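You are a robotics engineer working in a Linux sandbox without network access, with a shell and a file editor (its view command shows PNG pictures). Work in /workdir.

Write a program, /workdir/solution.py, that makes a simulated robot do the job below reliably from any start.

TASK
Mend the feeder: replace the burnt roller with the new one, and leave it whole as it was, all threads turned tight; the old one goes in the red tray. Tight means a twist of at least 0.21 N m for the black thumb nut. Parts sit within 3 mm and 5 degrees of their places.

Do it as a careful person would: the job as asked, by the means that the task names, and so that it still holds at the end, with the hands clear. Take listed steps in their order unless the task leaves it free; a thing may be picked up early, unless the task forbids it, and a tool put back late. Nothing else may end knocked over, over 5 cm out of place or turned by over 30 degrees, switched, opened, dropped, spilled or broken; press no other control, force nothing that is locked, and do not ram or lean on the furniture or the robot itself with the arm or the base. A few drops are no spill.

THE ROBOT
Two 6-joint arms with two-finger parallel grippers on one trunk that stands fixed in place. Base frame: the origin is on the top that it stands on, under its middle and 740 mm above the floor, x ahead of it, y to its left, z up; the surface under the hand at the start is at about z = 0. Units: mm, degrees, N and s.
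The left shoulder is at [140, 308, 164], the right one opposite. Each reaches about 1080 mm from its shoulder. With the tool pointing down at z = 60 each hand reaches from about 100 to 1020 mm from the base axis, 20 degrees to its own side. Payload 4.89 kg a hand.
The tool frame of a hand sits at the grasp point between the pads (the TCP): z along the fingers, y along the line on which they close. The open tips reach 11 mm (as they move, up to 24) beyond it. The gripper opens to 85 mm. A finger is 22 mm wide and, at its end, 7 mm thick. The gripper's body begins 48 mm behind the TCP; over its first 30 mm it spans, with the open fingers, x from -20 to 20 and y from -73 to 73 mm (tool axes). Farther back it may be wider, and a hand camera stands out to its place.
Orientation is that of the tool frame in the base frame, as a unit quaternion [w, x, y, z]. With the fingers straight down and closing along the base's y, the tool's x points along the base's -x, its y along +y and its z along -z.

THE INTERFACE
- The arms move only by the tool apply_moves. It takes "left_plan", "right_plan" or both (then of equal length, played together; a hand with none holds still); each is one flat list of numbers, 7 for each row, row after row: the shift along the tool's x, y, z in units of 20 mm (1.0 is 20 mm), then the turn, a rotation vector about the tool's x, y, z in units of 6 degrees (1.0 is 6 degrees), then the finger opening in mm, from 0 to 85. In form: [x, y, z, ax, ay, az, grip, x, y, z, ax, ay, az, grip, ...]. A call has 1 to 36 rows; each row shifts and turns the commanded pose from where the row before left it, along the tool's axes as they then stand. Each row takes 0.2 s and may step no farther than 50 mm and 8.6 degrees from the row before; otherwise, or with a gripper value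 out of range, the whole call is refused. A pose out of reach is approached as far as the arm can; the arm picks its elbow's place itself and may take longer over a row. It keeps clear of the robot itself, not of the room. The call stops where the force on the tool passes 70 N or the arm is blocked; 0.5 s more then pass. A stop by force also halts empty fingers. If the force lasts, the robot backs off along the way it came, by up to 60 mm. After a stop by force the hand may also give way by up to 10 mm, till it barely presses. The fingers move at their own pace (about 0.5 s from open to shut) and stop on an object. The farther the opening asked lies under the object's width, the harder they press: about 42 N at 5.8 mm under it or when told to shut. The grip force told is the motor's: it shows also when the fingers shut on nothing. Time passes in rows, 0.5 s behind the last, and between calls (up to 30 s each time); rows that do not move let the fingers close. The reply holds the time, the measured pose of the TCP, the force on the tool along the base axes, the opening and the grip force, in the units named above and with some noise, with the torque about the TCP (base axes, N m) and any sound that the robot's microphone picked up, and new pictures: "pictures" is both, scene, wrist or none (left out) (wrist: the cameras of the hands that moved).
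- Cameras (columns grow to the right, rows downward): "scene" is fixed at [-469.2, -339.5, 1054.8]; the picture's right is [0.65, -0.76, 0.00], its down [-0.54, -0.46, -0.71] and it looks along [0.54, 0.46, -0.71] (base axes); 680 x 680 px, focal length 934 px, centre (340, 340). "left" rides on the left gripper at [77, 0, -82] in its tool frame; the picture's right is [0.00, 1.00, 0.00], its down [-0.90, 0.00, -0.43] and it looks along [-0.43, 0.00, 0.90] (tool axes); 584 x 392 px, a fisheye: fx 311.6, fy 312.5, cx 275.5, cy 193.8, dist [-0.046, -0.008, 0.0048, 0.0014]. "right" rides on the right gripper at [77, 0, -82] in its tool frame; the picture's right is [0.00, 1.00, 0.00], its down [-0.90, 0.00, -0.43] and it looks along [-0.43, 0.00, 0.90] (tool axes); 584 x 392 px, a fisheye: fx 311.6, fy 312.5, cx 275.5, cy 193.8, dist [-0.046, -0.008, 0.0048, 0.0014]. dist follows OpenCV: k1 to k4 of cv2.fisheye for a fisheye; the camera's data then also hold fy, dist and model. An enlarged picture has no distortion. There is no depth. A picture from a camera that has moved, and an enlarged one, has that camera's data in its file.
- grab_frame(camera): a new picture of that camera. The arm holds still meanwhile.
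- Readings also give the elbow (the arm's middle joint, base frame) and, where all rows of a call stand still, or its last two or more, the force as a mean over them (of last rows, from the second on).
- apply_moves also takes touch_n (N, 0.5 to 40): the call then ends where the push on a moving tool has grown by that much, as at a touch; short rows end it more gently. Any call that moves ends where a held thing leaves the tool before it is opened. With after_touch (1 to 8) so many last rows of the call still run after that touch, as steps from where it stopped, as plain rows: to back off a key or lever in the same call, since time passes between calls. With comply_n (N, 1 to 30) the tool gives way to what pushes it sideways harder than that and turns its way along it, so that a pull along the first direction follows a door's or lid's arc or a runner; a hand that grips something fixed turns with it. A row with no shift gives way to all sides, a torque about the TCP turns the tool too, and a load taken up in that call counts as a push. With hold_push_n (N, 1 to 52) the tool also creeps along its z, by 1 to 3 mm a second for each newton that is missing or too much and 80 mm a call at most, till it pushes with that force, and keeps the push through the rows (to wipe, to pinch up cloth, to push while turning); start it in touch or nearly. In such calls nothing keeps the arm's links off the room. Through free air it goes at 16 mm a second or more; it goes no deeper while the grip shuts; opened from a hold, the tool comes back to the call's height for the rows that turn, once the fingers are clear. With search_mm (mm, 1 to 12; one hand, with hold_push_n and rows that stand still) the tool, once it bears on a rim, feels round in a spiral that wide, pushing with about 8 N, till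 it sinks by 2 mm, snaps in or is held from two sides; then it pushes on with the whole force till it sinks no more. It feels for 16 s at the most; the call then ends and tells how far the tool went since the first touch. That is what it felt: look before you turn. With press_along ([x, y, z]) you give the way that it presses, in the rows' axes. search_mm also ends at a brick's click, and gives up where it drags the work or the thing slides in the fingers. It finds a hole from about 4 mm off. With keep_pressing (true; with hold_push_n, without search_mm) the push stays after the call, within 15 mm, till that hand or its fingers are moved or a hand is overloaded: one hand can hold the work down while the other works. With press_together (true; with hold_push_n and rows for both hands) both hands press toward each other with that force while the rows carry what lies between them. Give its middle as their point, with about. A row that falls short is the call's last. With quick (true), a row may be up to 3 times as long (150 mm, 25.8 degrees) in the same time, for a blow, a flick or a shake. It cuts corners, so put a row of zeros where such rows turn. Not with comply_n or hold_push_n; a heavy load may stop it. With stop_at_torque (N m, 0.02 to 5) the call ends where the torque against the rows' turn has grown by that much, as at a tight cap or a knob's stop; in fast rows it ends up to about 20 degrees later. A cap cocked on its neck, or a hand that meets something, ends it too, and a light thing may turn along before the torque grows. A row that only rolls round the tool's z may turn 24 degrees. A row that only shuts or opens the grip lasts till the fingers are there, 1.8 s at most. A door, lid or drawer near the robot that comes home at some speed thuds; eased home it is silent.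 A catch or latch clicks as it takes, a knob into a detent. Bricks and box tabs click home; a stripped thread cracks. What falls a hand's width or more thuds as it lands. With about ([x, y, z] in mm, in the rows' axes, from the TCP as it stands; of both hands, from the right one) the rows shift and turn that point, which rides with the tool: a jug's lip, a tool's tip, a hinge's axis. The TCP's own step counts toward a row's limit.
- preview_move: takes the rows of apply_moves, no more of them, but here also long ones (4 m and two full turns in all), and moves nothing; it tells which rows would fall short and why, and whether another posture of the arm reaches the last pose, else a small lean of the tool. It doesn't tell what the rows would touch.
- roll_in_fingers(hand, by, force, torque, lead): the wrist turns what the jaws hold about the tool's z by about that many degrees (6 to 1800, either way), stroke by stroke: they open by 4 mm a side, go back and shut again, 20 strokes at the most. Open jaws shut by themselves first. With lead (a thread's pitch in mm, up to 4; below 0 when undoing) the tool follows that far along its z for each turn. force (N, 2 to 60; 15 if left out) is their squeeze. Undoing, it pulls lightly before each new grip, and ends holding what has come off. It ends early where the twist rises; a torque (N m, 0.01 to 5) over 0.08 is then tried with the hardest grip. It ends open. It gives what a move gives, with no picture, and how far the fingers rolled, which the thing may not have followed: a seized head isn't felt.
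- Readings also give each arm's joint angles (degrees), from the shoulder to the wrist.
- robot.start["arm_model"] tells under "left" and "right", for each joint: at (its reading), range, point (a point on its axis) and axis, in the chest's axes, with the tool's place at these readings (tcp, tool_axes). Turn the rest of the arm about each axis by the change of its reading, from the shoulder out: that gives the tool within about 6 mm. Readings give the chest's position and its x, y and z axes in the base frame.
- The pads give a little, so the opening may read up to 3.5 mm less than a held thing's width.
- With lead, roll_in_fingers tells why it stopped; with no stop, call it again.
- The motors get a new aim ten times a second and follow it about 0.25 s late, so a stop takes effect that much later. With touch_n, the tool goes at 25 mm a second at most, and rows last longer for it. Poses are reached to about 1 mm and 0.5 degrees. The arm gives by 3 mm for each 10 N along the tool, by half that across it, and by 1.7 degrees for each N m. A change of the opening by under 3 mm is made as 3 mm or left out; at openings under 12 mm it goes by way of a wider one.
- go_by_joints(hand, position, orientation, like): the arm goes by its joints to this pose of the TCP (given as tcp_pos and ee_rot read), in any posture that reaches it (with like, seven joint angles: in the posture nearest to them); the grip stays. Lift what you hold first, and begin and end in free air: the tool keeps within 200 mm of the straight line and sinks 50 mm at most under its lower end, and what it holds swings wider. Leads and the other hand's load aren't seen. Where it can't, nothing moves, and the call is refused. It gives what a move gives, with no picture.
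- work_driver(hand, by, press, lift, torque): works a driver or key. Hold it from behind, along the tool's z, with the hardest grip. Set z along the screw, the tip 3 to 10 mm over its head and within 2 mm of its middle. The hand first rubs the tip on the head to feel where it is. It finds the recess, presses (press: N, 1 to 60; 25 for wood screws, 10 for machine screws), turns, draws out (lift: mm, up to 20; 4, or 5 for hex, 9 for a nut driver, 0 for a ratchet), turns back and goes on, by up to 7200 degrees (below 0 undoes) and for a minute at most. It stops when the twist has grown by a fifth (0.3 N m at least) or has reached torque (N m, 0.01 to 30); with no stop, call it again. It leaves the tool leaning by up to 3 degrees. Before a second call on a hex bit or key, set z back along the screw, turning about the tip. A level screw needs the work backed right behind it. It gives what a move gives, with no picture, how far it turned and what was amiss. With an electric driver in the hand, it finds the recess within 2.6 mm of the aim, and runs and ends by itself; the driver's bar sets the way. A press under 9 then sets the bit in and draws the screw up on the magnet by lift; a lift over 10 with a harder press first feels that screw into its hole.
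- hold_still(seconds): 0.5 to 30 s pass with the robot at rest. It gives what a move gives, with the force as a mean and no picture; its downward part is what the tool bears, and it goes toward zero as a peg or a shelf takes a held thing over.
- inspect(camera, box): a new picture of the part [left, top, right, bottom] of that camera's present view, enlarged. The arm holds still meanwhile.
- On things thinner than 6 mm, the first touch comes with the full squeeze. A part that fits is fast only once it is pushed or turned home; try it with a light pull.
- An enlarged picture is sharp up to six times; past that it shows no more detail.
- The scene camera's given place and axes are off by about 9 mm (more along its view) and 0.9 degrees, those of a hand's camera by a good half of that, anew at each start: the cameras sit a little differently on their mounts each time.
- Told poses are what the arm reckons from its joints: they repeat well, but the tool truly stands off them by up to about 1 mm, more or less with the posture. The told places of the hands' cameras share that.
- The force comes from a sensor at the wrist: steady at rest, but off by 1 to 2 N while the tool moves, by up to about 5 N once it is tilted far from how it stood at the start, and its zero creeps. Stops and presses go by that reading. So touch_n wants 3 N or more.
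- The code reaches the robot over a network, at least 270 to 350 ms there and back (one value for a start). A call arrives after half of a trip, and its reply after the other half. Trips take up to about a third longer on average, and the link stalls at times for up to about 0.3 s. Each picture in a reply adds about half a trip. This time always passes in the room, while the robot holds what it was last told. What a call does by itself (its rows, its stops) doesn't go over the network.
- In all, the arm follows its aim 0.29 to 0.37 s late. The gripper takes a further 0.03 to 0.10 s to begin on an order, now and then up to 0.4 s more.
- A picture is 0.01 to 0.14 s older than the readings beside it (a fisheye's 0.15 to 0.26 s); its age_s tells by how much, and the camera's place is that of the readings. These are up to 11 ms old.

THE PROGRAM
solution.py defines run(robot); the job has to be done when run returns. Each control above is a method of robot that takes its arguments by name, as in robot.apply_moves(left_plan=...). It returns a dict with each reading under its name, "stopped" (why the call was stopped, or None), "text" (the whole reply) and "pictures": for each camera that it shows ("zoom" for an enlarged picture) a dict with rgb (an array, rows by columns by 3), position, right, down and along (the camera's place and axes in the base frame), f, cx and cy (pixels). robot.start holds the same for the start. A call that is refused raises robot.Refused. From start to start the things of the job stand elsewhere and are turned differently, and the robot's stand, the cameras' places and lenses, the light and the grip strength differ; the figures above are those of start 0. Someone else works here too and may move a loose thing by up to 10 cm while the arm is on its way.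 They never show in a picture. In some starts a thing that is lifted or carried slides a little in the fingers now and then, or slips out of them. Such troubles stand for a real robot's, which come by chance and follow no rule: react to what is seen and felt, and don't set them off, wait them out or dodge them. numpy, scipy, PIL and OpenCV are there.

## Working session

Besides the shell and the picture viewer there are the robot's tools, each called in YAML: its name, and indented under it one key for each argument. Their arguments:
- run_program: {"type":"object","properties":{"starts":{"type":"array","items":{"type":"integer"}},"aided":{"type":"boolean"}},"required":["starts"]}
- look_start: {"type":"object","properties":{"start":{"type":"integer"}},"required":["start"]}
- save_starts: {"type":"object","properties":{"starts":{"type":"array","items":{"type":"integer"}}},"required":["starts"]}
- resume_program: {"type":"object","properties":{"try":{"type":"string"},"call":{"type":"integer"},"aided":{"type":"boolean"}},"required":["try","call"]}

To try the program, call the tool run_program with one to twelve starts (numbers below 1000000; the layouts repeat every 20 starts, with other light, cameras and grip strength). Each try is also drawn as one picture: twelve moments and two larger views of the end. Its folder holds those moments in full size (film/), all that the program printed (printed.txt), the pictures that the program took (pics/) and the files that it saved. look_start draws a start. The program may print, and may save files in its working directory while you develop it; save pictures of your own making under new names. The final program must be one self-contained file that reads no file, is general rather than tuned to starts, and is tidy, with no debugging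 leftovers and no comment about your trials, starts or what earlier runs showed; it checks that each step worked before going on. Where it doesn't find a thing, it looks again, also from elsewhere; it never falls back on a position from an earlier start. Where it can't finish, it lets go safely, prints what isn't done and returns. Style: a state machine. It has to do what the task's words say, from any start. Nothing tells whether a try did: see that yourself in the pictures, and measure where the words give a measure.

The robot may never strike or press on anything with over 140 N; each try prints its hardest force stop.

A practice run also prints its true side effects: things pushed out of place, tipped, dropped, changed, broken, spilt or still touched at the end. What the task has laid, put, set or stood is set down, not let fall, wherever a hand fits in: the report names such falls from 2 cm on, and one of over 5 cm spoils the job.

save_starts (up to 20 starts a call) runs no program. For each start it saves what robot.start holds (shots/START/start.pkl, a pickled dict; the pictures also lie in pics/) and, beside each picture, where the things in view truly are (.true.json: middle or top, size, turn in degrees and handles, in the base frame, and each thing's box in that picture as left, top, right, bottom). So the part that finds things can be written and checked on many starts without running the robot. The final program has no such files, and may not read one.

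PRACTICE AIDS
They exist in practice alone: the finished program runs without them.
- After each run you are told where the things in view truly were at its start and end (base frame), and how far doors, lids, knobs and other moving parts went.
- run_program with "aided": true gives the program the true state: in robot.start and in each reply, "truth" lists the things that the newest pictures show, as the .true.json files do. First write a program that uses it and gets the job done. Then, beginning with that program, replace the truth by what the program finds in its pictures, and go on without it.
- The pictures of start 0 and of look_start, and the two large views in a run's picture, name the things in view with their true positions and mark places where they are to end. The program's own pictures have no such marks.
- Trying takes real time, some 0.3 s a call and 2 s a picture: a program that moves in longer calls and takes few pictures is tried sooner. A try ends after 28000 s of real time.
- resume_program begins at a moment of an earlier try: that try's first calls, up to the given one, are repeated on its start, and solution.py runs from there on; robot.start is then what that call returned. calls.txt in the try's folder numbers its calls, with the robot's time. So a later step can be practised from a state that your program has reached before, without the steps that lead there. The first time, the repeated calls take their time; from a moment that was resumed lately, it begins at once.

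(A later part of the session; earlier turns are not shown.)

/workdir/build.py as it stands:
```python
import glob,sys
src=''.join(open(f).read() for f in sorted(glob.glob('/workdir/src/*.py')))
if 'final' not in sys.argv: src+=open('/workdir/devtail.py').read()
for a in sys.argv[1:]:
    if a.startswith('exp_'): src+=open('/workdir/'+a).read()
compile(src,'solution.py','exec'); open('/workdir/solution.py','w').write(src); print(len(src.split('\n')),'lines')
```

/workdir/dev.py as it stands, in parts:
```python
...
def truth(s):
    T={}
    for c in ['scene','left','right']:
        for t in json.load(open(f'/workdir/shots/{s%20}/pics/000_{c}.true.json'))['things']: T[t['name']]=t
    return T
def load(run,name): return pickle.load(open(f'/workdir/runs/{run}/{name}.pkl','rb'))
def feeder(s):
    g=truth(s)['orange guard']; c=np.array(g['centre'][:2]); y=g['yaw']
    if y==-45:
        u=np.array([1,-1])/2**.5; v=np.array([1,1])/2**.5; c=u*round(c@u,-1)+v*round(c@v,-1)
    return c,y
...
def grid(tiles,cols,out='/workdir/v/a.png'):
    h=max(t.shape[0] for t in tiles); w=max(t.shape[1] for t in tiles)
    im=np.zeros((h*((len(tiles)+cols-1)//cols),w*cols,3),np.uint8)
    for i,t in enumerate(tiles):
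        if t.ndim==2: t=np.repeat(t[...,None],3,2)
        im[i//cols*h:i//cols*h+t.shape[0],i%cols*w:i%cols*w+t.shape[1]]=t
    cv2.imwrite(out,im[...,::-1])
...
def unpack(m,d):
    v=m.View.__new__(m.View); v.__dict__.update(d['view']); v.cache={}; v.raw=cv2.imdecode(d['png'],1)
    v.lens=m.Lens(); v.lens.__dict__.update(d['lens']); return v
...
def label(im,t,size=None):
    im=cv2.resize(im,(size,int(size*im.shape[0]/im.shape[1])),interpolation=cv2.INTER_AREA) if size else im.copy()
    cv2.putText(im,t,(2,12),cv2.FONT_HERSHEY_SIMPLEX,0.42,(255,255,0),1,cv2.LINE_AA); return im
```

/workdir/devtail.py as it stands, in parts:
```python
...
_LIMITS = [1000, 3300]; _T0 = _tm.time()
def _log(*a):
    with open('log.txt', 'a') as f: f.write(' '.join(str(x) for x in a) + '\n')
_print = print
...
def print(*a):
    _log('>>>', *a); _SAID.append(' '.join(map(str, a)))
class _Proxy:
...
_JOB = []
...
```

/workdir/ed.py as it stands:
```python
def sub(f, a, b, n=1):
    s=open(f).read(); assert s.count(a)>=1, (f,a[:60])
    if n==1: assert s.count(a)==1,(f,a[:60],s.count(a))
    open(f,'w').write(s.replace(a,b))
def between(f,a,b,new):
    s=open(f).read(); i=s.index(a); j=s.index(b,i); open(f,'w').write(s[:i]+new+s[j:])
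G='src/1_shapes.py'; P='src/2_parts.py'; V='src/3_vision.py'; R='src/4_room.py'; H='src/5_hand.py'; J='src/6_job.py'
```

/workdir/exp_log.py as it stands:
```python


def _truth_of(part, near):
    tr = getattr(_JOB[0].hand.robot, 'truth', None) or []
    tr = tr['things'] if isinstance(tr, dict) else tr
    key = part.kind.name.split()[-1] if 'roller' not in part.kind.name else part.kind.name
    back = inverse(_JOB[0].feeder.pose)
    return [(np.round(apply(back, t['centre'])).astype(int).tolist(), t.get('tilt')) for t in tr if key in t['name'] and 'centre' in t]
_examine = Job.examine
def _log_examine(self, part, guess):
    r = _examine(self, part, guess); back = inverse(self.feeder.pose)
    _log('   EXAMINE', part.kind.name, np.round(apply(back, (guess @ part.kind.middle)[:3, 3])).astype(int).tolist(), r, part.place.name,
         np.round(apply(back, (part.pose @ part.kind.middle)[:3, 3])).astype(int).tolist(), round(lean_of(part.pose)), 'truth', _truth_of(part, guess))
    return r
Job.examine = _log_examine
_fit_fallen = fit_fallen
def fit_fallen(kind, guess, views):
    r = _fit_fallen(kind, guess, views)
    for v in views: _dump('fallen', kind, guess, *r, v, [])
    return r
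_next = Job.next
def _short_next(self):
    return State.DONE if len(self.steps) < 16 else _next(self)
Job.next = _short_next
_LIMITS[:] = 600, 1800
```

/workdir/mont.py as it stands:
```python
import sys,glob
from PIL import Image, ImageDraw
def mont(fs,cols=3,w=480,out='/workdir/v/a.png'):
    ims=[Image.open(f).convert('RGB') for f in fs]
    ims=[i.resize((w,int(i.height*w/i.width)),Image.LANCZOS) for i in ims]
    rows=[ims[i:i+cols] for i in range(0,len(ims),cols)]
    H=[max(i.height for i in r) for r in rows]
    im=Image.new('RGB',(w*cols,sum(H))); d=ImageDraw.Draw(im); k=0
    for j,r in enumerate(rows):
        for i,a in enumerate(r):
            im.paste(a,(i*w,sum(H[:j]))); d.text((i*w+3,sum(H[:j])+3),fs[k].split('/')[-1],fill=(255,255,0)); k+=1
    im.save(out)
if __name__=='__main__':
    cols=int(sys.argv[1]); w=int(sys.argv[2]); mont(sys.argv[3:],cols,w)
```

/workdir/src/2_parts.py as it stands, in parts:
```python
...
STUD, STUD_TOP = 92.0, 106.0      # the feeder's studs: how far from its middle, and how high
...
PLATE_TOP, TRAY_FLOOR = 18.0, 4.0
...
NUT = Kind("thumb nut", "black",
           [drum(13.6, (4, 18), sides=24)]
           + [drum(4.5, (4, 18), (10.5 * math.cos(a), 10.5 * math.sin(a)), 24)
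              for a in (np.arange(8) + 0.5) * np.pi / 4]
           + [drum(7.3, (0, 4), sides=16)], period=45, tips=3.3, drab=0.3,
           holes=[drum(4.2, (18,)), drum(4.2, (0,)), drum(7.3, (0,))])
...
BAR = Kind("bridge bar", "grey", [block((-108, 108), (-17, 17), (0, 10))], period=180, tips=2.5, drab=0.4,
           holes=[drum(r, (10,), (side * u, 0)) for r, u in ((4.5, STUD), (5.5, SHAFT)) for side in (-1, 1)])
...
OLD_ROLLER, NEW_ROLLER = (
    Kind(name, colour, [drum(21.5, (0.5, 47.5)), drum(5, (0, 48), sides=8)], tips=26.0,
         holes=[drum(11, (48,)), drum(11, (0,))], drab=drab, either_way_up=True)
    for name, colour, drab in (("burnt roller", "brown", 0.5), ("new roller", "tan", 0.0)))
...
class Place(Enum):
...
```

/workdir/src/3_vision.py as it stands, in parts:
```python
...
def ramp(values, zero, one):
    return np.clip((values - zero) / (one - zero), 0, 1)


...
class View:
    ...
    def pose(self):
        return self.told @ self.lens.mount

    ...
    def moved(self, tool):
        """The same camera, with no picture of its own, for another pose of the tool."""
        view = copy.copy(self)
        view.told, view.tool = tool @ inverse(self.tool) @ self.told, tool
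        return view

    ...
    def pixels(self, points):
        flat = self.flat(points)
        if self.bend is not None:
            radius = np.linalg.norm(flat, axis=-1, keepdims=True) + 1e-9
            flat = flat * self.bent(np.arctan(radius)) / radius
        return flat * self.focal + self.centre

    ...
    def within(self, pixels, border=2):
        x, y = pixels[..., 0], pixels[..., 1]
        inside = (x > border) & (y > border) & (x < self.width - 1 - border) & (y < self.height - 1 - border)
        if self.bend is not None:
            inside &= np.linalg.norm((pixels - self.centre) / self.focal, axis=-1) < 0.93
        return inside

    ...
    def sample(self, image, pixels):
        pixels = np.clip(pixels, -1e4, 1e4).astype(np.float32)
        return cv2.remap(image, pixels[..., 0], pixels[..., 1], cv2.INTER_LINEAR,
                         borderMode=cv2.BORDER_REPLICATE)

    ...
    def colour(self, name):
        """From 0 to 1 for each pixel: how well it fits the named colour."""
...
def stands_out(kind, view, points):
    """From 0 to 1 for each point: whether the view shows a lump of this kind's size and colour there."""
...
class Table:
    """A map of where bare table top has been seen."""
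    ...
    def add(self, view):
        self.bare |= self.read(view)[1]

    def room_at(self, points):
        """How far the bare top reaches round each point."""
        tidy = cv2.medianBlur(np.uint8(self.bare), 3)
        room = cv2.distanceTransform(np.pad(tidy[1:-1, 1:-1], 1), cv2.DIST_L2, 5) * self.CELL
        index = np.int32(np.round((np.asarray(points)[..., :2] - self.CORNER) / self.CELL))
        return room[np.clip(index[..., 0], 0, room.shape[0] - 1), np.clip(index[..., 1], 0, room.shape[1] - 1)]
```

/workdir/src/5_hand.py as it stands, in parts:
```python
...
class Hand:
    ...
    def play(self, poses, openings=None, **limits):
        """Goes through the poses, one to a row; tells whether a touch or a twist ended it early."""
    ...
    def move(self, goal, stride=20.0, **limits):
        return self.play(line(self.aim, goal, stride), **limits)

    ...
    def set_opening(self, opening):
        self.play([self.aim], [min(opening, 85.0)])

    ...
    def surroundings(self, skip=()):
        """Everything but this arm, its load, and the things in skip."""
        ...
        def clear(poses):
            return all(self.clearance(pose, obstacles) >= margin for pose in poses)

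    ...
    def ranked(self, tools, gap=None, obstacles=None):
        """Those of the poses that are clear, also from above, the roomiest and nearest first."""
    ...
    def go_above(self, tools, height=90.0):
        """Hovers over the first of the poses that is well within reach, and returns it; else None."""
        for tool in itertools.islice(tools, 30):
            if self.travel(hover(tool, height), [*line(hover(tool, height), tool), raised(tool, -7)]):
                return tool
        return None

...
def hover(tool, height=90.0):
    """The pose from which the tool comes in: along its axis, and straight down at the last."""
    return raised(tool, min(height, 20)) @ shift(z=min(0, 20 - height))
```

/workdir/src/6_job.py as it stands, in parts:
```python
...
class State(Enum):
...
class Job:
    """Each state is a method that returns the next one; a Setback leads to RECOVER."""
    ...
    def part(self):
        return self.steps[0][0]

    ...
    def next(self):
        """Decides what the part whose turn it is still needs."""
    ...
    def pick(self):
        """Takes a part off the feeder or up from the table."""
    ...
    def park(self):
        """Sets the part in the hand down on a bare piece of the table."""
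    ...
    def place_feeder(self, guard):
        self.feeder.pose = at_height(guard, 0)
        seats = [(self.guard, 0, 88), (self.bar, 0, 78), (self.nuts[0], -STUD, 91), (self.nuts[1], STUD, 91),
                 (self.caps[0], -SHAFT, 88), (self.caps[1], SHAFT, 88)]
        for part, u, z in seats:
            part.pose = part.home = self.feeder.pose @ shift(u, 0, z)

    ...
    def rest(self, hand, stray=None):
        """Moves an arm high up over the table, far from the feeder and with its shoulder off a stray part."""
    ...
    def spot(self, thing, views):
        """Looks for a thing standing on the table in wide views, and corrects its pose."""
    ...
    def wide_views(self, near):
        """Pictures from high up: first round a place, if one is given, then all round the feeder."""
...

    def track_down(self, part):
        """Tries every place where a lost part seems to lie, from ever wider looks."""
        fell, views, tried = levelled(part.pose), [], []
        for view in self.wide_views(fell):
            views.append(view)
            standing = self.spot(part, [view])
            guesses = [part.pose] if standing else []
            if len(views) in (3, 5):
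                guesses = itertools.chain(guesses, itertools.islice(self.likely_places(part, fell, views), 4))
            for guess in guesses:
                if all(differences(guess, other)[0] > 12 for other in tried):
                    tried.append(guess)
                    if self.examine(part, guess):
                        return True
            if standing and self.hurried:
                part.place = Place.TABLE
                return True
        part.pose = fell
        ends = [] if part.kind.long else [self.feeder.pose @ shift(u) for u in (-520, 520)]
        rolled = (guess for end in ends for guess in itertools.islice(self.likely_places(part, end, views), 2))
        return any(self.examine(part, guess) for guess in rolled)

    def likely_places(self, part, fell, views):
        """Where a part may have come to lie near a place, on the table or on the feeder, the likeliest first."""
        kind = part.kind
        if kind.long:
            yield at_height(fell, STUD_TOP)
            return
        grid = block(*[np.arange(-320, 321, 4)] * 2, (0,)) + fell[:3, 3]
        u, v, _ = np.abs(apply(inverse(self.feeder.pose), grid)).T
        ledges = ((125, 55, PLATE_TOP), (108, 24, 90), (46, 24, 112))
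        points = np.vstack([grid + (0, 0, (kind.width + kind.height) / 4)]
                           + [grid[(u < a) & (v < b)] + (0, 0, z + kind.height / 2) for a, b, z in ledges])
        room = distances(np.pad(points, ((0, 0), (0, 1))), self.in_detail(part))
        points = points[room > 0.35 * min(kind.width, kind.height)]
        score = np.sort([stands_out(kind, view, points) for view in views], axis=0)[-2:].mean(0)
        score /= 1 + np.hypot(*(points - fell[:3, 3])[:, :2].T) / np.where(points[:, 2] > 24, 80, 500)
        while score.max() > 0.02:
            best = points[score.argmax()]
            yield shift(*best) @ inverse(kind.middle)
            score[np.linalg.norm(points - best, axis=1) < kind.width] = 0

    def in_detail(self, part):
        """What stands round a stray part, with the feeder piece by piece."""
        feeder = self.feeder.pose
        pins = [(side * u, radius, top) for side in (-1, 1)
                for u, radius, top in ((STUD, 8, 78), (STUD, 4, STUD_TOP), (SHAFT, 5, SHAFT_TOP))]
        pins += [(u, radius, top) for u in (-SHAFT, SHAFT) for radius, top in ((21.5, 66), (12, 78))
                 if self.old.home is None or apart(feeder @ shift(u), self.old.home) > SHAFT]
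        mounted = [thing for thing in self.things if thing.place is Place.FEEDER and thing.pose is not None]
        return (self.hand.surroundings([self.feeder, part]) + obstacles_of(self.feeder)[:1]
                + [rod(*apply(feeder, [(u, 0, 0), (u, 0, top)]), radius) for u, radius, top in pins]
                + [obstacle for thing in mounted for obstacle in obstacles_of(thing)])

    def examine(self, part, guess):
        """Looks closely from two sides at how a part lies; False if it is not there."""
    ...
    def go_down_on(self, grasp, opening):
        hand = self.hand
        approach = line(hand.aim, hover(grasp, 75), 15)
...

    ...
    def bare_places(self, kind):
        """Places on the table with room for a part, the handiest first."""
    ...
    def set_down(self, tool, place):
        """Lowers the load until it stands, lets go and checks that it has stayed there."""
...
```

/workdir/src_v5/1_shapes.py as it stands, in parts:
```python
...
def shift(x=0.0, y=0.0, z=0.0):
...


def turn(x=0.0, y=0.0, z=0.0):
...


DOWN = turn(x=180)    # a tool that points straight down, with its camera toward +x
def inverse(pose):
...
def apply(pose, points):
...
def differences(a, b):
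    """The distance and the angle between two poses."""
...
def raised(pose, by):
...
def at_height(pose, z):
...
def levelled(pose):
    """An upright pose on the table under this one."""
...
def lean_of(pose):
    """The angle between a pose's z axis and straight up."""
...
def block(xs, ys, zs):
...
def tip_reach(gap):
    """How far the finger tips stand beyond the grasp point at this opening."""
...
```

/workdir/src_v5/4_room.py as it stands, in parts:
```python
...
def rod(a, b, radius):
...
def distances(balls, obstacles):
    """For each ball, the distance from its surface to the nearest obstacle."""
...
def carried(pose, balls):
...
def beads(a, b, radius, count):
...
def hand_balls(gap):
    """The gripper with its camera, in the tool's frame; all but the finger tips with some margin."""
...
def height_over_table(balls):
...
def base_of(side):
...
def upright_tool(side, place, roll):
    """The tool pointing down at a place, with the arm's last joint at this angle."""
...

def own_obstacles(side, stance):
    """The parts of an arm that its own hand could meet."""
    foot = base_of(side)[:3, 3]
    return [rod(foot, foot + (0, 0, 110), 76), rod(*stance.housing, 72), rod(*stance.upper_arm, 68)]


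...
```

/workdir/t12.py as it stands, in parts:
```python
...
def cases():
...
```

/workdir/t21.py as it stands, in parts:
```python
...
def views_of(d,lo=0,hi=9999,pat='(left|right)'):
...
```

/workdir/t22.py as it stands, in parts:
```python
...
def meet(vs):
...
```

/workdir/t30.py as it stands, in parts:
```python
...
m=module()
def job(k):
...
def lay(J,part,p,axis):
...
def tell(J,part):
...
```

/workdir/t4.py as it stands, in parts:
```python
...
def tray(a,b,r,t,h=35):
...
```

```bash
cd /workdir && grep -n "EXAMINE\|PREVIEW\|>>> Set\|rest<" runs/029_start617/log.txt | cut -c1-200 | head -40
```

```text
5:10 t171 rest<survey l13 [345.9, 369.4, 560.2] y-162.4 l0.2 F [0.28, 1.0, 0.08] T [-0.12, 0.07, 0.0] g 85.2 0.0  
23:40 PREVIEW examine<_log_examine right hand would fall short: row 19 (row 19: the arm would meet the robot's body; short by 5.0 mm and 3.0 degrees; no clear postur
24:41 PREVIEW examine<_log_examine right hand would fall short: row 22 (row 22: the arm would meet the robot's body; short by 6.0 mm and 4.0 degrees; no clear postur
25:42 PREVIEW examine<_log_examine right hand would fall short: row 15, 16 (row 15: the arm would meet the robot's body; short by 11.0 mm and 5.0 degrees; no clear p
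26:   EXAMINE thumb nut [147, -173, 12] False LOST [-92, 0, 9] 0 truth [([-608, -140, 14], 90), ([93, -1, 100], 0)]
31:   EXAMINE thumb nut [-108, 0, 27] False LOST [-92, 0, 9] 0 truth [([-608, -140, 14], 90), ([93, -1, 100], 0)]
33:   EXAMINE thumb nut [119, -165, 12] False LOST [-92, 0, 9] 0 truth [([-608, -140, 14], 90), ([93, -1, 100], 0)]
38:   EXAMINE thumb nut [-84, 20, 27] False LOST [-92, 0, 9] 0 truth [([-608, -140, 14], 90), ([93, -1, 100], 0)]
42:   EXAMINE thumb nut [139, -161, 12] False LOST [-92, 0, 9] 0 truth [([-608, -140, 14], 90), ([93, -1, 100], 0)]
48:   EXAMINE thumb nut [-60, 20, 27] False LOST [-92, 0, 9] 0 truth [([-608, -140, 14], 90), ([93, -1, 100], 0)]
53:   EXAMINE thumb nut [-104, -16, 27] False LOST [-92, 0, 9] 0 truth [([-608, -140, 14], 90), ([93, -1, 100], 0)]
60:97 t365 rest<examine l5 [348.4, 394.5, 560.2] y-157.9 l0.2 F [0.2, 0.46, -0.43] T [0.01, 0.04, -0.01] g 85.2 0.1  
61:   EXAMINE thumb nut [-749, -127, 12] False LOST [-92, 0, 9] 0 truth [([-608, -140, 14], 90), ([93, -1, 100], 0)]
62:98 PREVIEW examine<_log_examine right hand would fall short: row 16, 17, 18, 19, 20, 21, 22, 23 (row 16: joint 6 at its end (1 is at the shoulder); short by 1.0 m
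63:99 PREVIEW examine<_log_examine right hand would fall short: row 17, 18, 19, 20, 21, 22, 23, 24 (row 17: joint 6 at its end (1 is at the shoulder); short by 2.0 m
64:100 PREVIEW examine<_log_examine right hand would fall short: row 16, 17, 18, 19, 20, 21, 22, 23, 24 (row 16: joint 6 at its end (1 is at the shoulder); short by 1
65:   EXAMINE thumb nut [-306, -313, 12] False LOST [-92, 0, 9] 0 truth [([-608, -140, 14], 90), ([93, -1, 100], 0)]
70:   EXAMINE thumb nut [820, -41, 12] False LOST [-92, 0, 9] 0 truth [([-608, -140, 14], 90), ([93, -1, 100], 0)]
75:   EXAMINE thumb nut [820, -9, 12] False LOST [-92, 0, 9] 0 truth [([-608, -140, 14], 90), ([93, -1, 100], 0)]
76:>>> Setback in LOCATE: the thumb nut is nowhere to be seen.
91:   EXAMINE thumb nut [147, -165, 12] False LOST [-92, 0, 9] 0 truth [([-608, -140, 14], 90), ([93, -1, 100], 0)]
96:   EXAMINE thumb nut [-100, 12, 27] False LOST [-92, 0, 9] 0 truth [([-608, -140, 14], 90), ([93, -1, 100], 0)]
101:   EXAMINE thumb nut [-108, -20, 27] False LOST [-92, 0, 9] 0 truth [([-608, -140, 14], 90), ([93, -1, 100], 0)]
106:   EXAMINE thumb nut [-84, 40, 27] False LOST [-92, 0, 9] 0 truth [([-608, -140, 14], 90), ([93, -1, 100], 0)]
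113:   EXAMINE thumb nut [-64, 24, 27] False LOST [-92, 0, 9] 0 truth [([-608, -140, 14], 90), ([93, -1, 100], 0)]
120:177 PREVIEW examine<_log_examine right hand would fall short: row 21, 22, 23, 24, 25, 26, 27 (row 21: joint 6 at its end (1 is at the shoulder); short by 7.0 mm an
121:178 PREVIEW examine<_log_examine right hand would fall short: row 21, 22, 23, 24, 25, 26, 27, 28 (row 21: joint 6 at its end (1 is at the shoulder); short by 5.0 m
122:179 PREVIEW examine<_log_examine right hand would fall short: row 21, 22, 23, 24, 25, 26, 27, 28 (row 21: joint 6 at its end (1 is at the shoulder); short by 4.0 m
123:   EXAMINE thumb nut [-306, -313, 12] False LOST [-92, 0, 9] 0 truth [([-608, -140, 14], 90), ([93, -1, 100], 0)]
129:   EXAMINE thumb nut [-348, 3, 12] False LOST [-92, 0, 9] 0 truth [([-608, -140, 14], 90), ([93, -1, 100], 0)]
130:   EXAMINE thumb nut [803, -153, 12] False LOST [-92, 0, 9] 0 truth [([-608, -140, 14], 90), ([93, -1, 100], 0)]
133:   EXAMINE thumb nut [332, 1, 12] False LOST [-92, 0, 9] 0 truth [([-608, -140, 14], 90), ([93, -1, 100], 0)]
134:>>> Setback in LOCATE: the thumb nut is nowhere to be seen.
151:   EXAMINE thumb nut [-96, 20, 27] False LOST [-92, 0, 9] 0 truth [([-608, -140, 14], 90), ([93, -1, 100], 0)]
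153:   EXAMINE thumb nut [135, -165, 12] False LOST [-92, 0, 9] 0 truth [([-608, -140, 14], 90), ([93, -1, 100], 0)]
158:   EXAMINE thumb nut [-132, -16, 12] False LOST [-92, 0, 9] 0 truth [([-608, -140, 14], 90), ([93, -1, 100], 0)]
163:   EXAMINE thumb nut [-380, -15, 12] False LOST [-92, 0, 9] 0 truth [([-608, -140, 14], 90), ([93, -1, 100], 0)]
170:   EXAMINE thumb nut [-64, 24, 27] False LOST [-92, 0, 9] 0 truth [([-608, -140, 14], 90), ([93, -1, 100], 0)]
175:   EXAMINE thumb nut [120, 79, 12] False LOST [-92, 0, 9] 0 truth [([-608, -140, 14], 90), ([93, -1, 100], 0)]
182:261 t810 rest<examine l21 [59.9, 709.3, 559.3] y-62.6 l0.4 F [-0.13, 0.73, -0.22] T [-0.11, 0.04, -0.02] g 85.2 0.0  
```

```bash
cd /workdir && cat > t32.py <<'E'
from t22 import *
from t30 import job
import itertools
d='runs/029_start617'; J,F=job(617); J.__class__=m.Job; T=truth(617)
J=m.Job(type('R',(),dict(Refused=Exception,start=pickle.load(open('shots/17/start.pkl','rb'))))); J.place_feeder(m.raised(F,88)); J.hand=J.hands[1]
P=lambda t:m.shift(*t['centre'][:2])@m.turn(z=t['yaw'])
J.leaflet.pose=P(T['leaflet']); J.tray.pose=P(T['red tray']); J.new.pose=P(T['new roller']); J.wall.pose=F@m.shift(y=450)
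J.hand.other.aim=m.upright_tool(1,m.shift(346,369,560),0)
allv=list(views_of(d)); print([v.name for v in allv]); N=np.array([[128,359,14.]]); tiles=[]
for v in allv:
    s=float(m.stands_out(m.NUT,v,N)[0]); px=v.pixels(N[0])
    if v.within(px) and len(tiles)<16:
        c=cv2.getRectSubPix(v.raw,(80,80),tuple(map(float,px))); tiles.append(label(c,f'{v.name} {s:.2f} d{np.linalg.norm(v.pose[:3,3]-N[0]):.0f}',160))
grid(tiles,8)
E
python3 t32.py; sed -n '170,184p' runs/029_start617/log.txt | cut -c1-160
```

```text
['077', '078', '084', '088', '094', '098', '103', '107', '116', '120', '123', '147', '151', '173', '176', '180', '184', '188', '216', '220', '223', '249', '253', '262', '266', '269', '273', '277', '300', '303', '307', '332', '335', '352', '355', '358', '362', '365']
   EXAMINE thumb nut [-64, 24, 27] False LOST [-92, 0, 9] 0 truth [([-608, -140, 14], 90), ([93, -1, 100], 0)]
239 t747 examine<_log_examine r11 [350.2, -369.2, 161.4] y-89.8 l0.2 F [-0.27, 0.48, -0.41] T [-0.15, -0.09, 0.01] g 85.2 0.1  
242 t752 examine<_log_examine r20 [350.2, -369.3, 161.7] y150.1 l0.2 F [0.23, 0.3, -0.03] T [-0.06, -0.01, 0.02] g 85.2 0.1  
   FIT f051_fallen_nut sup 0.08 step [-0.99, 1.87, -1.54, -59.5, 17.7, 128.53] at [349.1, -366.9, 1.1] 136.9 [([270.0, -342.0, 100.0], -90.0, 0)]
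   FIT f052_fallen_nut sup 0.08 step [-0.99, 1.87, -1.54, -59.5, 17.7, 128.53] at [349.1, -366.9, 1.1] 136.9 [([270.0, -342.0, 100.0], -90.0, 0)]
   EXAMINE thumb nut [120, 79, 12] False LOST [-92, 0, 9] 0 truth [([-608, -140, 14], 90), ([93, -1, 100], 0)]
245 t764 wide_views<track_down r11 [382.4, -489.4, 319.3] y135.0 l9.8 F [-0.17, 0.32, 0.34] T [-0.15, -0.02, -0.03] g 85.2 0.0  
248 t772 wide_views<track_down r28 [132.2, 13.7, 317.8] y-135.0 l15.0 F [-0.44, 0.5, 0.09] T [-0.03, -0.02, -0.01] g 85.2 0.0  
251 t779 wide_views<track_down r15 [407.3, 1.6, 317.5] y-179.9 l15.2 F [0.17, 1.1, 0.14] T [-0.16, 0.0, 0.02] g 85.2 0.0  
254 t789 wide_views<track_down r36 [242.3, -609.7, 318.5] y77.6 l4.1 F [0.1, 0.7, -0.2] T [-0.11, 0.0, 0.0] g 85.2 0.1  
255 t793 wide_views<track_down r14 [131.8, -720.7, 318.8] y45.3 l9.8 F [-0.31, 0.37, 0.22] T [-0.09, -0.02, 0.0] g 85.2 0.1  
258 t799 wide_views<track_down r15 [392.6, -716.2, 318.7] y89.9 l9.9 F [0.02, 0.51, 0.08] T [-0.06, -0.08, -0.01] g 85.2 0.1  
261 t810 rest<examine l21 [59.9, 709.3, 559.3] y-62.6 l0.4 F [-0.13, 0.73, -0.22] T [-0.11, 0.04, -0.02] g 85.2 0.0  
262 PREVIEW examine<_log_examine right hand would fall short: row 30 (row 30: the arm would meet the other arm; short by 51.0 mm and 5.0 degrees; another postur
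264 t820 examine<_log_examine r36 [463.2, -163.1, 242.8] y-145.6 l13.0 F [0.4, 0.8, -0.2] T [-0.12, 0.0, 0.02] g 85.2 0.1  
```

View /workdir/v/a.png

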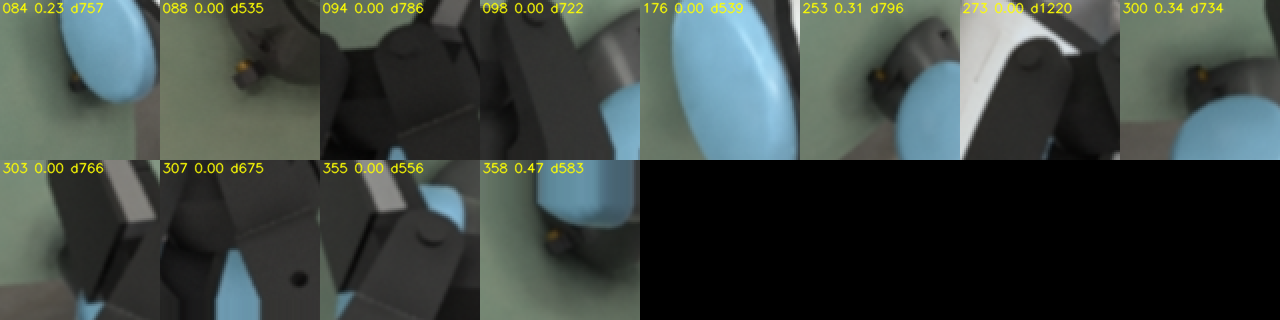

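```bash
cd /workdir && sed -n '183,215p' runs/029_start617/log.txt | cut -c1-220 | grep -v "Not done"; cd runs/029_start617; python3 ../../mont.py 4 260 $(ls f05[3-9]*jpg f06*jpg 2>/dev/null | grep fallen | head -8)
```

```text
262 PREVIEW examine<_log_examine right hand would fall short: row 30 (row 30: the arm would meet the other arm; short by 51.0 mm and 5.0 degrees; another posture o
264 t820 examine<_log_examine r36 [463.2, -163.1, 242.8] y-145.6 l13.0 F [0.4, 0.8, -0.2] T [-0.12, 0.0, 0.02] g 85.2 0.1  
265 t827 examine<_log_examine r28 [146.0, 318.9, 152.3] y-60.0 l19.9 F [-0.15, 1.33, -0.62] T [-0.17, -0.06, 0.08] g 85.2 0.1  
   EXAMINE thumb nut [-613, -148, 12] False LOST [-92, 0, 9] 0 truth [([-608, -140, 14], 90), ([93, -1, 100], 0)]
268 t831 examine<_log_examine r12 [235.3, 135.2, 162.2] y-29.9 l0.1 F [0.22, 0.28, -0.28] T [-0.16, 0.01, -0.01] g 85.2 0.1  
271 t837 examine<_log_examine r20 [236.1, 135.3, 161.5] y-149.9 l0.3 F [-0.39, 0.22, -0.16] T [0.02, -0.1, 0.0] g 85.2 0.0  
   FIT f053_fallen_nut sup 0.08 step [4.98, -8.1, 5.71, -17.19, 44.67, 39.43] at [241.0, 127.1, 8.3] 41.8 
   FIT f054_fallen_nut sup 0.08 step [4.98, -8.1, 5.71, -17.19, 44.67, 39.43] at [241.0, 127.1, 8.3] 41.8 
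   EXAMINE thumb nut [-384, -33, 12] False LOST [-92, 0, 9] 0 truth [([-608, -140, 14], 90), ([93, -1, 100], 0)]
   EXAMINE thumb nut [816, -69, 12] False LOST [-92, 0, 9] 0 truth [([-608, -140, 14], 90), ([93, -1, 100], 0)]
   EXAMINE thumb nut [769, 239, 12] False LOST [-92, 0, 9] 0 truth [([-608, -140, 14], 90), ([93, -1, 100], 0)]
>>> Setback in LOCATE: the thumb nut is nowhere to be seen.
273 t869 recover<give_up r5 [236.0, 135.5, 184.8] y-149.9 l0.3 F [0.2, 0.7, -0.8] T [-0.11, 0.01, 0.0] g 85.2 0.2 {'touch_n': 30} 
275 t872 give_up r8 [235.8, 135.6, 299.7] y-149.9 l0.3 F [0.17, 0.5, -0.27] T [-0.11, 0.02, -0.01] g 85.2 0.1  
```

```bash
cd /workdir && python3 - <<'E'
from ed import *
between(J,'    def track_down(','    def in_detail(','''    def track_down(self, part):
        """Tries every place where a lost part seems to lie, from ever wider looks."""
        def found_at(guess):
            if any(differences(guess, other)[0] < 12 for other in tried):
                return False
            tried.append(guess)
            return self.examine(part, guess)

        fell, views, tried = levelled(part.pose), [], []
        for view in self.wide_views(fell):
            views.append(view)
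            standing = self.spot(part, [view])
            if standing and found_at(part.pose):
                return True
            if len(views) in (3, 5) and any(map(found_at, self.landing_places(part, fell, views))):
                return True
            if standing and self.hurried:
                part.place = Place.TABLE
                return True
        part.pose = fell
        return bool(views) and not part.kind.long and any(map(found_at, self.rolling_places(part, views)))

    def landing_places(self, part, fell, views):
        """Where a part may have come to lie near its fall, on the table or on the feeder."""
        kind = part.kind
        if kind.long:
            return [at_height(fell, STUD_TOP)]
        grid = block(*[np.arange(-320, 321, 4)] * 2, (0,)) + fell[:3, 3]
        u, v, _ = np.abs(apply(inverse(self.feeder.pose), grid)).T
        ledges = ((125, 55, PLATE_TOP), (108, 24, 90), (46, 24, 112))
        points = np.vstack([grid + (0, 0, (kind.width + kind.height) / 4)]
                           + [grid[(u < a) & (v < b)] + (0, 0, z + kind.height / 2) for a, b, z in ledges])
        odds = 1 / (1 + np.hypot(*(points - fell[:3, 3])[:, :2].T) / np.where(points[:, 2] > 24, 80, 500))
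        return itertools.islice(self.likeliest(part, points, odds, views), 4)

    def rolling_places(self, part, views):
        """Where on the whole table a round part may have rolled to."""
        seen = Table()
        for view in self.views + views:
            seen.add(view)
        cells = seen.cells[cv2.dilate(np.uint8(seen.room_at(seen.cells) > 0), np.ones((3, 3))) > 0]
        points = (cells[:, None] + block((-2.5, 2.5), (-2.5, 2.5), (part.kind.width / 2,))).reshape(-1, 3)
        return itertools.islice(self.likeliest(part, points, np.ones(len(points)), views), 6)

    def likeliest(self, part, points, odds, views):
        """Those of the points where the views show something like the part, the best first."""
        kind, obstacles = part.kind, self.in_detail(part) + [foot_of(self.hand.side)]
        free = distances(np.pad(points, ((0, 0), (0, 1))), obstacles) > 0.35 * min(kind.width, kind.height)
        points, odds = points[free], odds[free]
        looks = [np.concatenate([stands_out(kind, view, some) for some in np.array_split(points, 8)])
                 for view in views]
        score = odds * np.sort(looks, axis=0)[-2:].mean(0)
        while score.max() > 0.02:
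            best = points[score.argmax()]
            yield shift(*best) @ inverse(kind.middle)
            score[np.linalg.norm(points - best, axis=1) < kind.width] = 0

''')
sub(R,'''def own_obstacles(side, stance):
    """The parts of an arm that its own hand could meet."""
    foot = base_of(side)[:3, 3]
    return [rod(foot, foot + (0, 0, 110), 76), rod(*stance.housing, 72), rod(*stance.upper_arm, 68)]
''','''def foot_of(side):
    return rod(*apply(base_of(side), [(0, 0, 0), (0, 0, 110)]), 76)


def own_obstacles(side, stance):
    """The parts of an arm that its own hand could meet."""
    return [foot_of(side), rod(*stance.housing, 72), rod(*stance.upper_arm, 68)]
''')
E
grep -n "def examine" -A24 src/6_job.py
cat > t33.py <<'E'
from t22 import views_of
from t30 import *
import t22
import itertools
for d,parts in (('runs/026_start617',[(1,40,60,135),(1,40,136,200),(1,40,200,300)]),('runs/029_start617',[(60,112,112,190),(60,112,200,280),(60,112,290,370)])):
  for a,b,c,e in parts:
    J,F=job(617); T=truth(617); J.new.pose=m.shift(*T['new roller']['centre'][:2]); J.hand.other.aim=m.upright_tool(1,m.shift(346,369,560),0)
    J.views=list(views_of(d,a,b)); wide=list(views_of(d,c,e)); part=J.nuts[0]; part.place=m.Place.LOST
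    print(d[5:8],len(wide),[np.int32(g[:2,3]).tolist() for g in J.rolling_places(part,wide)])
E
time python3 t33.py
```

```text
581:    def examine(self, part, guess):
582-        """Looks closely from two sides at how a part lies; False if it is not there."""
583-        hand, kind = self.hand, part.kind
584-        if 70 < apart(guess, base_of(hand.other.side)) < 220:
585-            self.rest(hand.other, guess)
586-        obstacles = self.in_detail(part)
587-        middle, views = (guess @ kind.middle)[:3, 3], []
588-        for tilt in (0, -20, 35):
589-            tools = [shift(*middle) @ turn(z=yaw) @ DOWN @ turn(y=tilt) @ shift(z=-150) for yaw in range(0, 360, 30)]
590-            for tool in hand.ranked(tools):
591-                eye = hand.camera.moved(tool).pose[:3, 3]
592-                if (len(views) < 2 and all(np.linalg.norm(eye - view.pose[:3, 3]) > 120 for view in views)
593-                        and distances(beads(eye, middle, kind.width / 3, 20)[:-2], obstacles).min() > 0
594-                        and hand.travel(tool)):
595-                    views.append(hand.zoom([middle + kind.length / 2 * block((-1, 1), (-1, 1), (0,))], 16))
596-        pose, support = fit_fallen(kind, guess, views) if len(views) == 2 else (None, 0)
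597-        if support > 0.5:
598-            standing = lean_of(pose) < 22 and abs((pose @ kind.middle)[2, 3] - kind.height / 2) < 3.5
599-            part.place, part.pose = (Place.TABLE, levelled(pose)) if standing else (Place.AWKWARD, pose)
600-        return support > 0.5
601-
602-    def has_slid(self):
603-        """Looks whether the load still sits in the fingers as it was taken."""
604-        hand, kind = self.hand, self.hand.load.kind
605-        held = hand.pose @ hand.grip
026 10 [[127, 352], [-67, 502], [-12, -377], [-32, 72], [237, 132], [-72, -517]]
026 8 [[127, 352], [332, -387], [507, -1002], [-22, -442], [462, -1002], [-22, 62]]
026 13 [[207, -242], [-27, -277], [242, -382], [-62, 27], [702, -162], [-72, -367]]
029 10 [[312, -397], [372, -992], [262, -992], [292, -992], [542, -992], [232, -982]]
029 10 [[402, -987], [207, -242], [307, -987], [547, -992], [372, -987], [462, -987]]
029 10 [[642, -997], [342, -367], [127, 362], [612, -997], [572, -992], [512, -1007]]
real	0m27.035s
user	0m25.026s
sys	0m2.223s
```

```bash
cd /workdir && cat > t34.py <<'E'
from t22 import views_of
from t30 import *
import t12, dev, itertools, types
def green(view,points):
    px=view.pixels(points)[:,None]; shown=view.within(px)[:,0]&(view.sample(np.float32(view.clear()),px)[:,0]>.5)
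    return view.sample(view.colour('green'),px)[:,0]*shown, shown
def scores(kind,points,odds,views):
    parts=np.array_split(points,8)
    looks=np.array([np.concatenate([m.stands_out(kind,v,s) for s in parts]) for v in views])
    G=np.array([np.concatenate([green(v,s)[0] for s in parts]) for v in views])
    base=odds*np.sort(looks,axis=0)[-2:].mean(0)
    return [base,base*(1-.8*G.max(0)),base*(1-.9*np.sort(G,axis=0)[-2:].mean(0))]
def rank(kind,points,score,c,n=12):
    score=score.copy()
    for i in range(n):
        b=points[score.argmax()]
        if np.linalg.norm(b-c)<15: return i
        score[np.linalg.norm(points-b,axis=1)<kind.width]=0
    return n
def likeliest(self,part,points,odds,views):
    kind=part.kind; obstacles=self.in_detail(part)+[m.foot_of(self.hand.side)]
    free=m.distances(np.pad(points,((0,0),(0,1))),obstacles)>0.35*min(kind.width,kind.height)
    return iter([[rank(kind,points[free],s,TRUE) for s in scores(kind,points[free],odds[free],views)]])
m.Job.likeliest=likeliest
if sys.argv[1]=='far':
 for d,parts in (('runs/026_start617',[(1,40,60,135),(1,40,136,200),(1,40,200,300)]),('runs/029_start617',[(60,112,112,190),(60,112,200,280),(60,112,290,370)])):
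  for a,b,c,e in parts:
    J,F=job(617); T=truth(617); J.new.pose=m.shift(*T['new roller']['centre'][:2]); J.hand.other.aim=m.upright_tool(1,m.shift(346,369,560),0)
    J.views=list(views_of(d,a,b)); wide=list(views_of(d,c,e)); part=J.nuts[0]; part.place=m.Place.LOST; TRUE=np.array([128,359,14])
    print(d[5:8],len(wide),list(J.rolling_places(part,wide)))
else:
 KS={k.name:k for k in m.__dict__.values() if isinstance(k,m.Kind)}; R=[]
 for d,K,c,T in t12.cases():
    if K.long: continue
    J,F=job(int(d['name'][:3]))
    for t,s in zip(J.things,T): t.place=m.Place[s.place.name]; t.pose=s.pose; t.home=s.home
    views=[dev.unpack(m,w) for w in d['wide']][:3]; TRUE=c
    r=next(J.landing_places(J.things[d['index']],d['fell'],views)); R.append(r)
    if max(r)>0: print(d['name'],K.name[-6:],r,end='; ')
 R=np.array(R); print(); print(len(R),(R==0).sum(0),(R<4).sum(0))
E
python3 t34.py far & python3 t34.py near > v/near.txt 2>&1; wait; cat v/near.txt
```

```text
026 10 [[0, 0, 0]]
026 8 [[0, 0, 0]]
026 13 [[12, 12, 12]]
029 10 [[12, 12, 12]]
029 10 [[12, 12, 12]]
029 10 [[2, 1, 1]]
200-1 mb nut [12, 12, 12]; 200-2 mb nut [12, 12, 12]; 200-4 cap [12, 12, 12]; 201-1 mb nut [12, 12, 12]; 201-2 mb nut [12, 12, 12]; 201-4 cap [12, 12, 12]; 201-5 cap [12, 12, 12]; 201-7 collar [12, 12, 12]; 201-8 roller [12, 12, 12]; 201-9 roller [12, 12, 12]; 202-1 mb nut [12, 12, 12]; 202-2 mb nut [12, 12, 12]; 202-4 cap [12, 12, 12]; 202-5 cap [12, 12, 12]; 204-1 mb nut [12, 12, 12]; 204-2 mb nut [12, 12, 12]; 204-4 cap [12, 12, 12]; 204-5 cap [12, 12, 12]; 204-7 collar [12, 12, 12]; 204-8 roller [12, 12, 12]; 204-9 roller [12, 12, 12]; 205-1 mb nut [12, 12, 12]; 205-2 mb nut [12, 12, 12]; 205-4 cap [12, 12, 12]; 205-5 cap [12, 12, 12]; 205-7 collar [12, 12, 12]; 205-8 roller [12, 12, 12]; 205-9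 roller [12, 12, 12]; 207-1 mb nut [12, 12, 12]; 207-2 mb nut [12, 12, 12]; 207-4 cap [12, 12, 12]; 207-5 cap [12, 12, 12]; 207-7 collar [12, 12, 12]; 207-8 roller [12, 12, 12]; 207-9 roller [12, 12, 12]; 209-1 mb nut [12, 12, 12]; 209-2 mb nut [12, 12, 12]; 209-4 cap [12, 12, 12]; 209-5 cap [12, 12, 12]; 209-7 collar [12, 12, 12]; 209-8 roller [12, 12, 12]; 209-9 roller [12, 12, 12]; 210-1 mb nut [12, 12, 12]; 210-2 mb nut [12, 12, 12]; 210-4 cap [12, 12, 12]; 210-5 cap [12, 12, 12]; 210-7 collar [12, 12, 12]; 210-8 roller [12, 12, 12]; 213-1 mb nut [12, 12, 12]; 213-4 cap [12, 12, 12]; 213-5 cap [12, 12, 12]; 213-7 collar [12, 12, 12]; 213-8 roller [12, 12, 12]; 213-9 roller [12, 12, 12]; 214-1 mb nut [12, 12, 12]; 214-2 mb nut [12, 12, 12]; 214-4 cap [12, 12, 12]; 214-5 cap [12, 12, 12]; 214-7 collar [12, 12, 12]; 214-8 roller [12, 12, 12]; 214-9 roller [12, 12, 12]; 216-1 mb nut [12, 12, 12]; 216-2 mb nut [12, 12, 12]; 216-4 cap [12, 12, 12]; 216-7 collar [12, 12, 12]; 216-8 roller [12, 12, 12]; 216-9 roller [12, 12, 12]; 217-1 mb nut [12, 12, 12]; 217-2 mb nut [12, 12, 12]; 217-4 cap [12, 12, 12]; 217-5 cap [12, 12, 12]; 217-7 collar [12, 12, 12]; 217-8 roller [12, 12, 12]; 217-9 roller [12, 12, 12]; 
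74 [0 0 0] [0 0 0]
```

```bash
cd /workdir && sed -i "s/d\['fell'\],views/m.levelled(d['fell']),views/" t34.py && python3 t34.py near 2>&1 | cut -c1-1500
```

```text
201-9 roller [12, 12, 12]; 202-1 mb nut [6, 6, 6]; 202-4 cap [12, 12, 12]; 202-5 cap [12, 12, 12]; 205-1 mb nut [5, 5, 5]; 205-2 mb nut [12, 12, 12]; 207-2 mb nut [12, 12, 12]; 207-7 collar [12, 12, 12]; 209-4 cap [1, 1, 1]; 209-9 roller [1, 1, 1]; 210-8 roller [1, 1, 1]; 214-7 collar [12, 12, 12]; 214-8 roller [12, 12, 12]; 214-9 roller [0, 2, 2]; 216-8 roller [12, 12, 12]; 216-9 roller [0, 2, 2]; 217-7 collar [12, 12, 12]; 217-9 roller [12, 12, 12]; 
74 [58 56 56] [61 61 61]
```

```bash
cd /workdir && python3 - <<'E'
from ed import *
sub(J,'''        cells = seen.cells[cv2.dilate(np.uint8(seen.room_at(seen.cells) > 0), np.ones((3, 3))) > 0]
        points = (cells[:, None] + block((-2.5, 2.5), (-2.5, 2.5), (part.kind.width / 2,))).reshape(-1, 3)
        return itertools.islice(self.likeliest(part, points, np.ones(len(points)), views), 6)
''','''        cells = seen.cells[seen.room_at(seen.cells) > 0]
        points = (cells[:, None] + block((-2.5, 2.5), (-2.5, 2.5), (part.kind.width / 2,))).reshape(-1, 3)
        return itertools.islice(self.likeliest(part, points, ramp(seen.room_at(points), -30, 30), views), 6)
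''')
sub(J,'for tilt in (0, -20, 35):','for tilt in (0, -20, 35, -35, 50):')
E
python3 t33.py; cat > t35.py <<'E'
from t30 import *
def nviews(J,part):
    hand=J.hand; n=[]
    def travel(t): hand.aim=hand.pose=t; return True
    hand.travel=travel; hand.zoom=lambda *a:(n.append(180-m.lean_of(hand.pose)),hand.camera.moved(hand.pose))[1]
    m.fit_fallen=lambda *a:(None,0); J.examine(part,m.levelled(part.pose@part.kind.middle)@m.shift(z=4)); return np.int32(np.round(n)).tolist()
for k in (617,604,602,613,600,618):
    J,F=job(k); o=J.hand.other; loc=m.apply(m.inverse(F),J.table.cells); J.table.bare=(abs(loc[...,0])<750)&(loc[...,1]>-340)&(loc[...,1]<520)
    def travel(g,o=o): o.aim=g; return True
    o.travel=travel; part=J.nuts[0]; print(k,np.int32(F[:2,3]))
    for nm,b,r in(('other',m.base_of(o.side),91),('own',m.base_of(-o.side),91),('trunk',np.eye(4),71)):
        out=[]; J.rest(o); a0=np.degrees(np.arctan2(*(F[:2,3]-b[:2,3])[::-1]))
        for a in a0+np.array([-30,0,30]):
            p=m.apply(b@m.turn(z=a),(r,0,0)); lay(J,part,p,a+90); out.append(f"{nviews(J,part)} {tell(J,part)[:15]}")
        print('  ',nm,' | '.join(out))
E
python3 t35.py
```

```text
026 10 [[127, 352], [-12, -377], [-32, 72], [-72, -517], [-42, 107], [667, -372]]
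026 8 [[127, 352], [332, -387], [-22, -442], [-22, 62], [-42, 107], [667, -22]]
026 13 [[-27, -277], [202, -237], [242, -382], [-2, -292], [642, -487], [27, -307]]
029 10 [[312, -397], [237, -982], [372, -992], [292, -992], [542, -992], [407, -987]]
029 10 [[547, -992], [202, -237], [462, -987], [-107, -472], [-47, 52], [132, -982]]
029 10 [[347, -367], [127, 362], [312, -417], [622, -992], [652, -992], [572, -992]]
617 [ 270 -250]
   other [20, 20] 2 ['END tilt30  | [20, 35] 10 ['END tilt30 | [20, 35] 9 ['END tilt30 
   own [20, 35] 0 [] | [20, 35] 0 [] | [20, 35] 6 ['END tilt40 
   trunk [0, 20] 1 ['END tilt20  | [0, 20] 16 ['END tilt30 | [0, 20] 14 ['END tilt30
604 [ 270 -150]
   other [20] 0 [] | [20, 20] 10 ['END tilt30 | [20, 35] 9 ['END tilt30 
   own [20, 35] 6 ['END tilt40  | [20, 35] 3 ['END tilt40  | [20, 35] 6 ['END tilt40 
   trunk [0, 20] 3 ['END tilt20  | [0, 20] 12 ['END tilt30 | [0, 20] 14 ['END tilt30
602 [ 296 -268]
   other [20, 20] 0 [] | [20, 20] 8 ['END tilt30  | [20, 20] 0 []
   own [20, 35] 0 [] | [20, 35] 0 [] | [20, 35] 6 ['END tilt40 
   trunk [0, 20] 1 ['END tilt20  | [0, 20] 16 ['END tilt30 | [0, 20] 13 ['END tilt30
613 [270  50]
   other [20, 35] 2 ['END tilt30  | [20, 20] 7 ['END tilt30  | [0, 20] 2 ['END tilt30 
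   own [20, 35] 6 ['END tilt40  | [20, 35] 6 ['END tilt40  | [20, 35] 6 ['END tilt40 
   trunk [0, 20] 14 ['END tilt30 | [0, 20] 5 ['END tilt40  | [0, 0] 16 ['END tilt30
600 [270 250]
   other [20, 35] 9 ['END tilt30  | [20, 20] 10 ['END tilt30 | [0, 20] 2 ['END tilt30 
   own [20, 35] 6 ['END tilt40  | [20, 35] 0 [] | [20, 35] 0 []
   trunk [0, 20] 1 ['END tilt20  | [0, 0] 1 ['END tilt20  | [0, 20] 1 ['END tilt20 
618 [ 155 -127]
   other [20] 0 [] | [20, 20] 6 ['END tilt30  | [20, 20] 0 []
   own [20, 35] 6 ['END tilt40  | [20, 35] 0 [] | [20, 35] 6 ['END tilt40 
   trunk [0, 20] 0 [] | [0, 20] 0 [] | [0, 20] 0 []
```

```bash
cd /workdir && cat > exp_roll.py <<'E'


_TRIALS = []; _DEAD = set(); _CUR = [None]
def _roll(self, part, target):
    hand, kind, F = self.hand, part.kind, self.feeder.pose
    centre, radius = {'trunk': (np.eye(4), 56), 'own': (base_of(hand.side), 76), 'other': (base_of(-hand.side), 76), 'plate': (F, 55), 'tray': (self.tray.pose, 55)}[target]
    part.tilts = [-40, -30]; self.pick(); part.tilts = None
    others = hand.surroundings() + [foot_of(hand.side)]; ways = []
    for spot in itertools.islice(self.bare_places(BAR if False else OLD_ROLLER), 150):
        d = centre[:3, 3] * (1, 1, 0) - spot[:3, 3]
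        if target == 'plate':
            u, v, _ = apply(inverse(F), spot[:3, 3])
            if abs(u) > 100: continue
            d = -F[:3, 1] * v
        n = np.linalg.norm(d); d = d / n
        end = spot[:3, 3] + d * (n - radius - 45)
        if n - radius > 75 and distances(beads(spot[:3, 3] - 50 * d + (0, 0, 14), end + (0, 0, 14), 20, 20), others).min() > 0: ways.append((n, spot, d))
    for n, spot, d in sorted(ways, key=lambda w: w[0])[:12]:
        a = math.degrees(math.atan2(d[1], d[0]))
        tools = [shift(*spot[:2, 3], kind.width / 2) @ turn(z=a + s) @ turn(y=l) @ inverse(kind.middle) @ inverse(hand.grip) for s in (90, -90) for l in (90, -90)]
        tools = [raised(t, max(0, 0.5 - height_over_table(carried(t, hand_balls(kind.opening))))) for t in tools if lean_of(t) > 100]
        push = [shift(*(spot[:3, 3] - d * (kind.width / 2 + 22))) @ shift(z=tip_reach(0) + 5) @ turn(z=a + y) @ DOWN for y in (90, -90)]
        if (tool := hand.go_above(hand.ranked(tools, kind.opening))) is None: continue
        self.set_down(tool, Place.TABLE); part.place = Place.LOST; hand.set_opening(0)
        if (tool := hand.go_above(hand.ranked(push))) is not None:
            self.go_down_on(tool, 0); step = 22 if kind is not NUT and n < 300 else 45
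            hand.play([shift(*d * k) @ tool for k in np.arange(step, 70 if n - radius < 130 else 95, step)]); hand.move(hover(hand.aim, 120)); hand.play([hand.aim] * 15)
        part.pose = shift(*d * 50) @ spot
        print('ROLL', kind.name, target, int(n - radius)); return
    print('NOROLL', kind.name, target); self.park()
def _roll_next(self):
    if len(self.steps) == 15 and not hasattr(self, 'base_steps'):
        self.base_steps = True; k = int(abs(self.hand.robot.start['pictures']['scene']['position'][0]) * 10)
        T = ['plate', 'trunk', 'own', 'other', 'own', 'trunk', 'tray']
        _TRIALS.extend([(self.nuts[0], T[k % 7]), (self.new, T[(k + 2) % 7]), (self.nuts[0], T[(k + 4) % 7])])
    if len(self.steps) == 15:
        if _CUR[0]: print('RESULT ok', *_CUR[0]); _CUR[0] = None
        while _TRIALS:
            part, target = _TRIALS.pop(0)
            if part in _DEAD: continue
            self.steps.insert(0, (part, Place.TABLE)); self.effort = 0; _CUR[0] = (part.kind.name, target)
            _roll(self, part, target); return State.NEXT
        return State.DONE
    return _next(self)
Job.next = _roll_next
def _roll_give_up(self):
    if not _CUR[0]: return State.DONE
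    print('RESULT FAILED', *_CUR[0]); _CUR[0] = None; _DEAD.add(self.part); self.steps.pop(0); self.effort = 0
    return State.NEXT
Job.give_up = _roll_give_up
_LIMITS[:] = 900, 2700
def run(robot):
    job = Job(_Proxy(robot)); _JOB.append(job)
    try: job.run()
    except Exception as e: _log(_tb.format_exc()); _print(_tb.format_exc()[-500:] if not isinstance(e, SystemError) else e)
    _print(' | '.join(s for s in _SAID if 'ROLL' in s or 'RESULT' in s))
E
grep -n "tilts" src/*.py | head -4; python3 build.py exp_log.py exp_roll.py
```

```text
src/2_parts.py:87:        self.tilts = None    # the tilts of the tool that it has to be taken with, if not just any
src/6_job.py:278:                part.tilts = [tilt for tilt in (0, -15, -30, 15, 30)
src/6_job.py:620:        for tilt in [0] if mounted else part.tilts or (0, -10, 10, -20, 20, -30, 30, -40):
2000 lines
```

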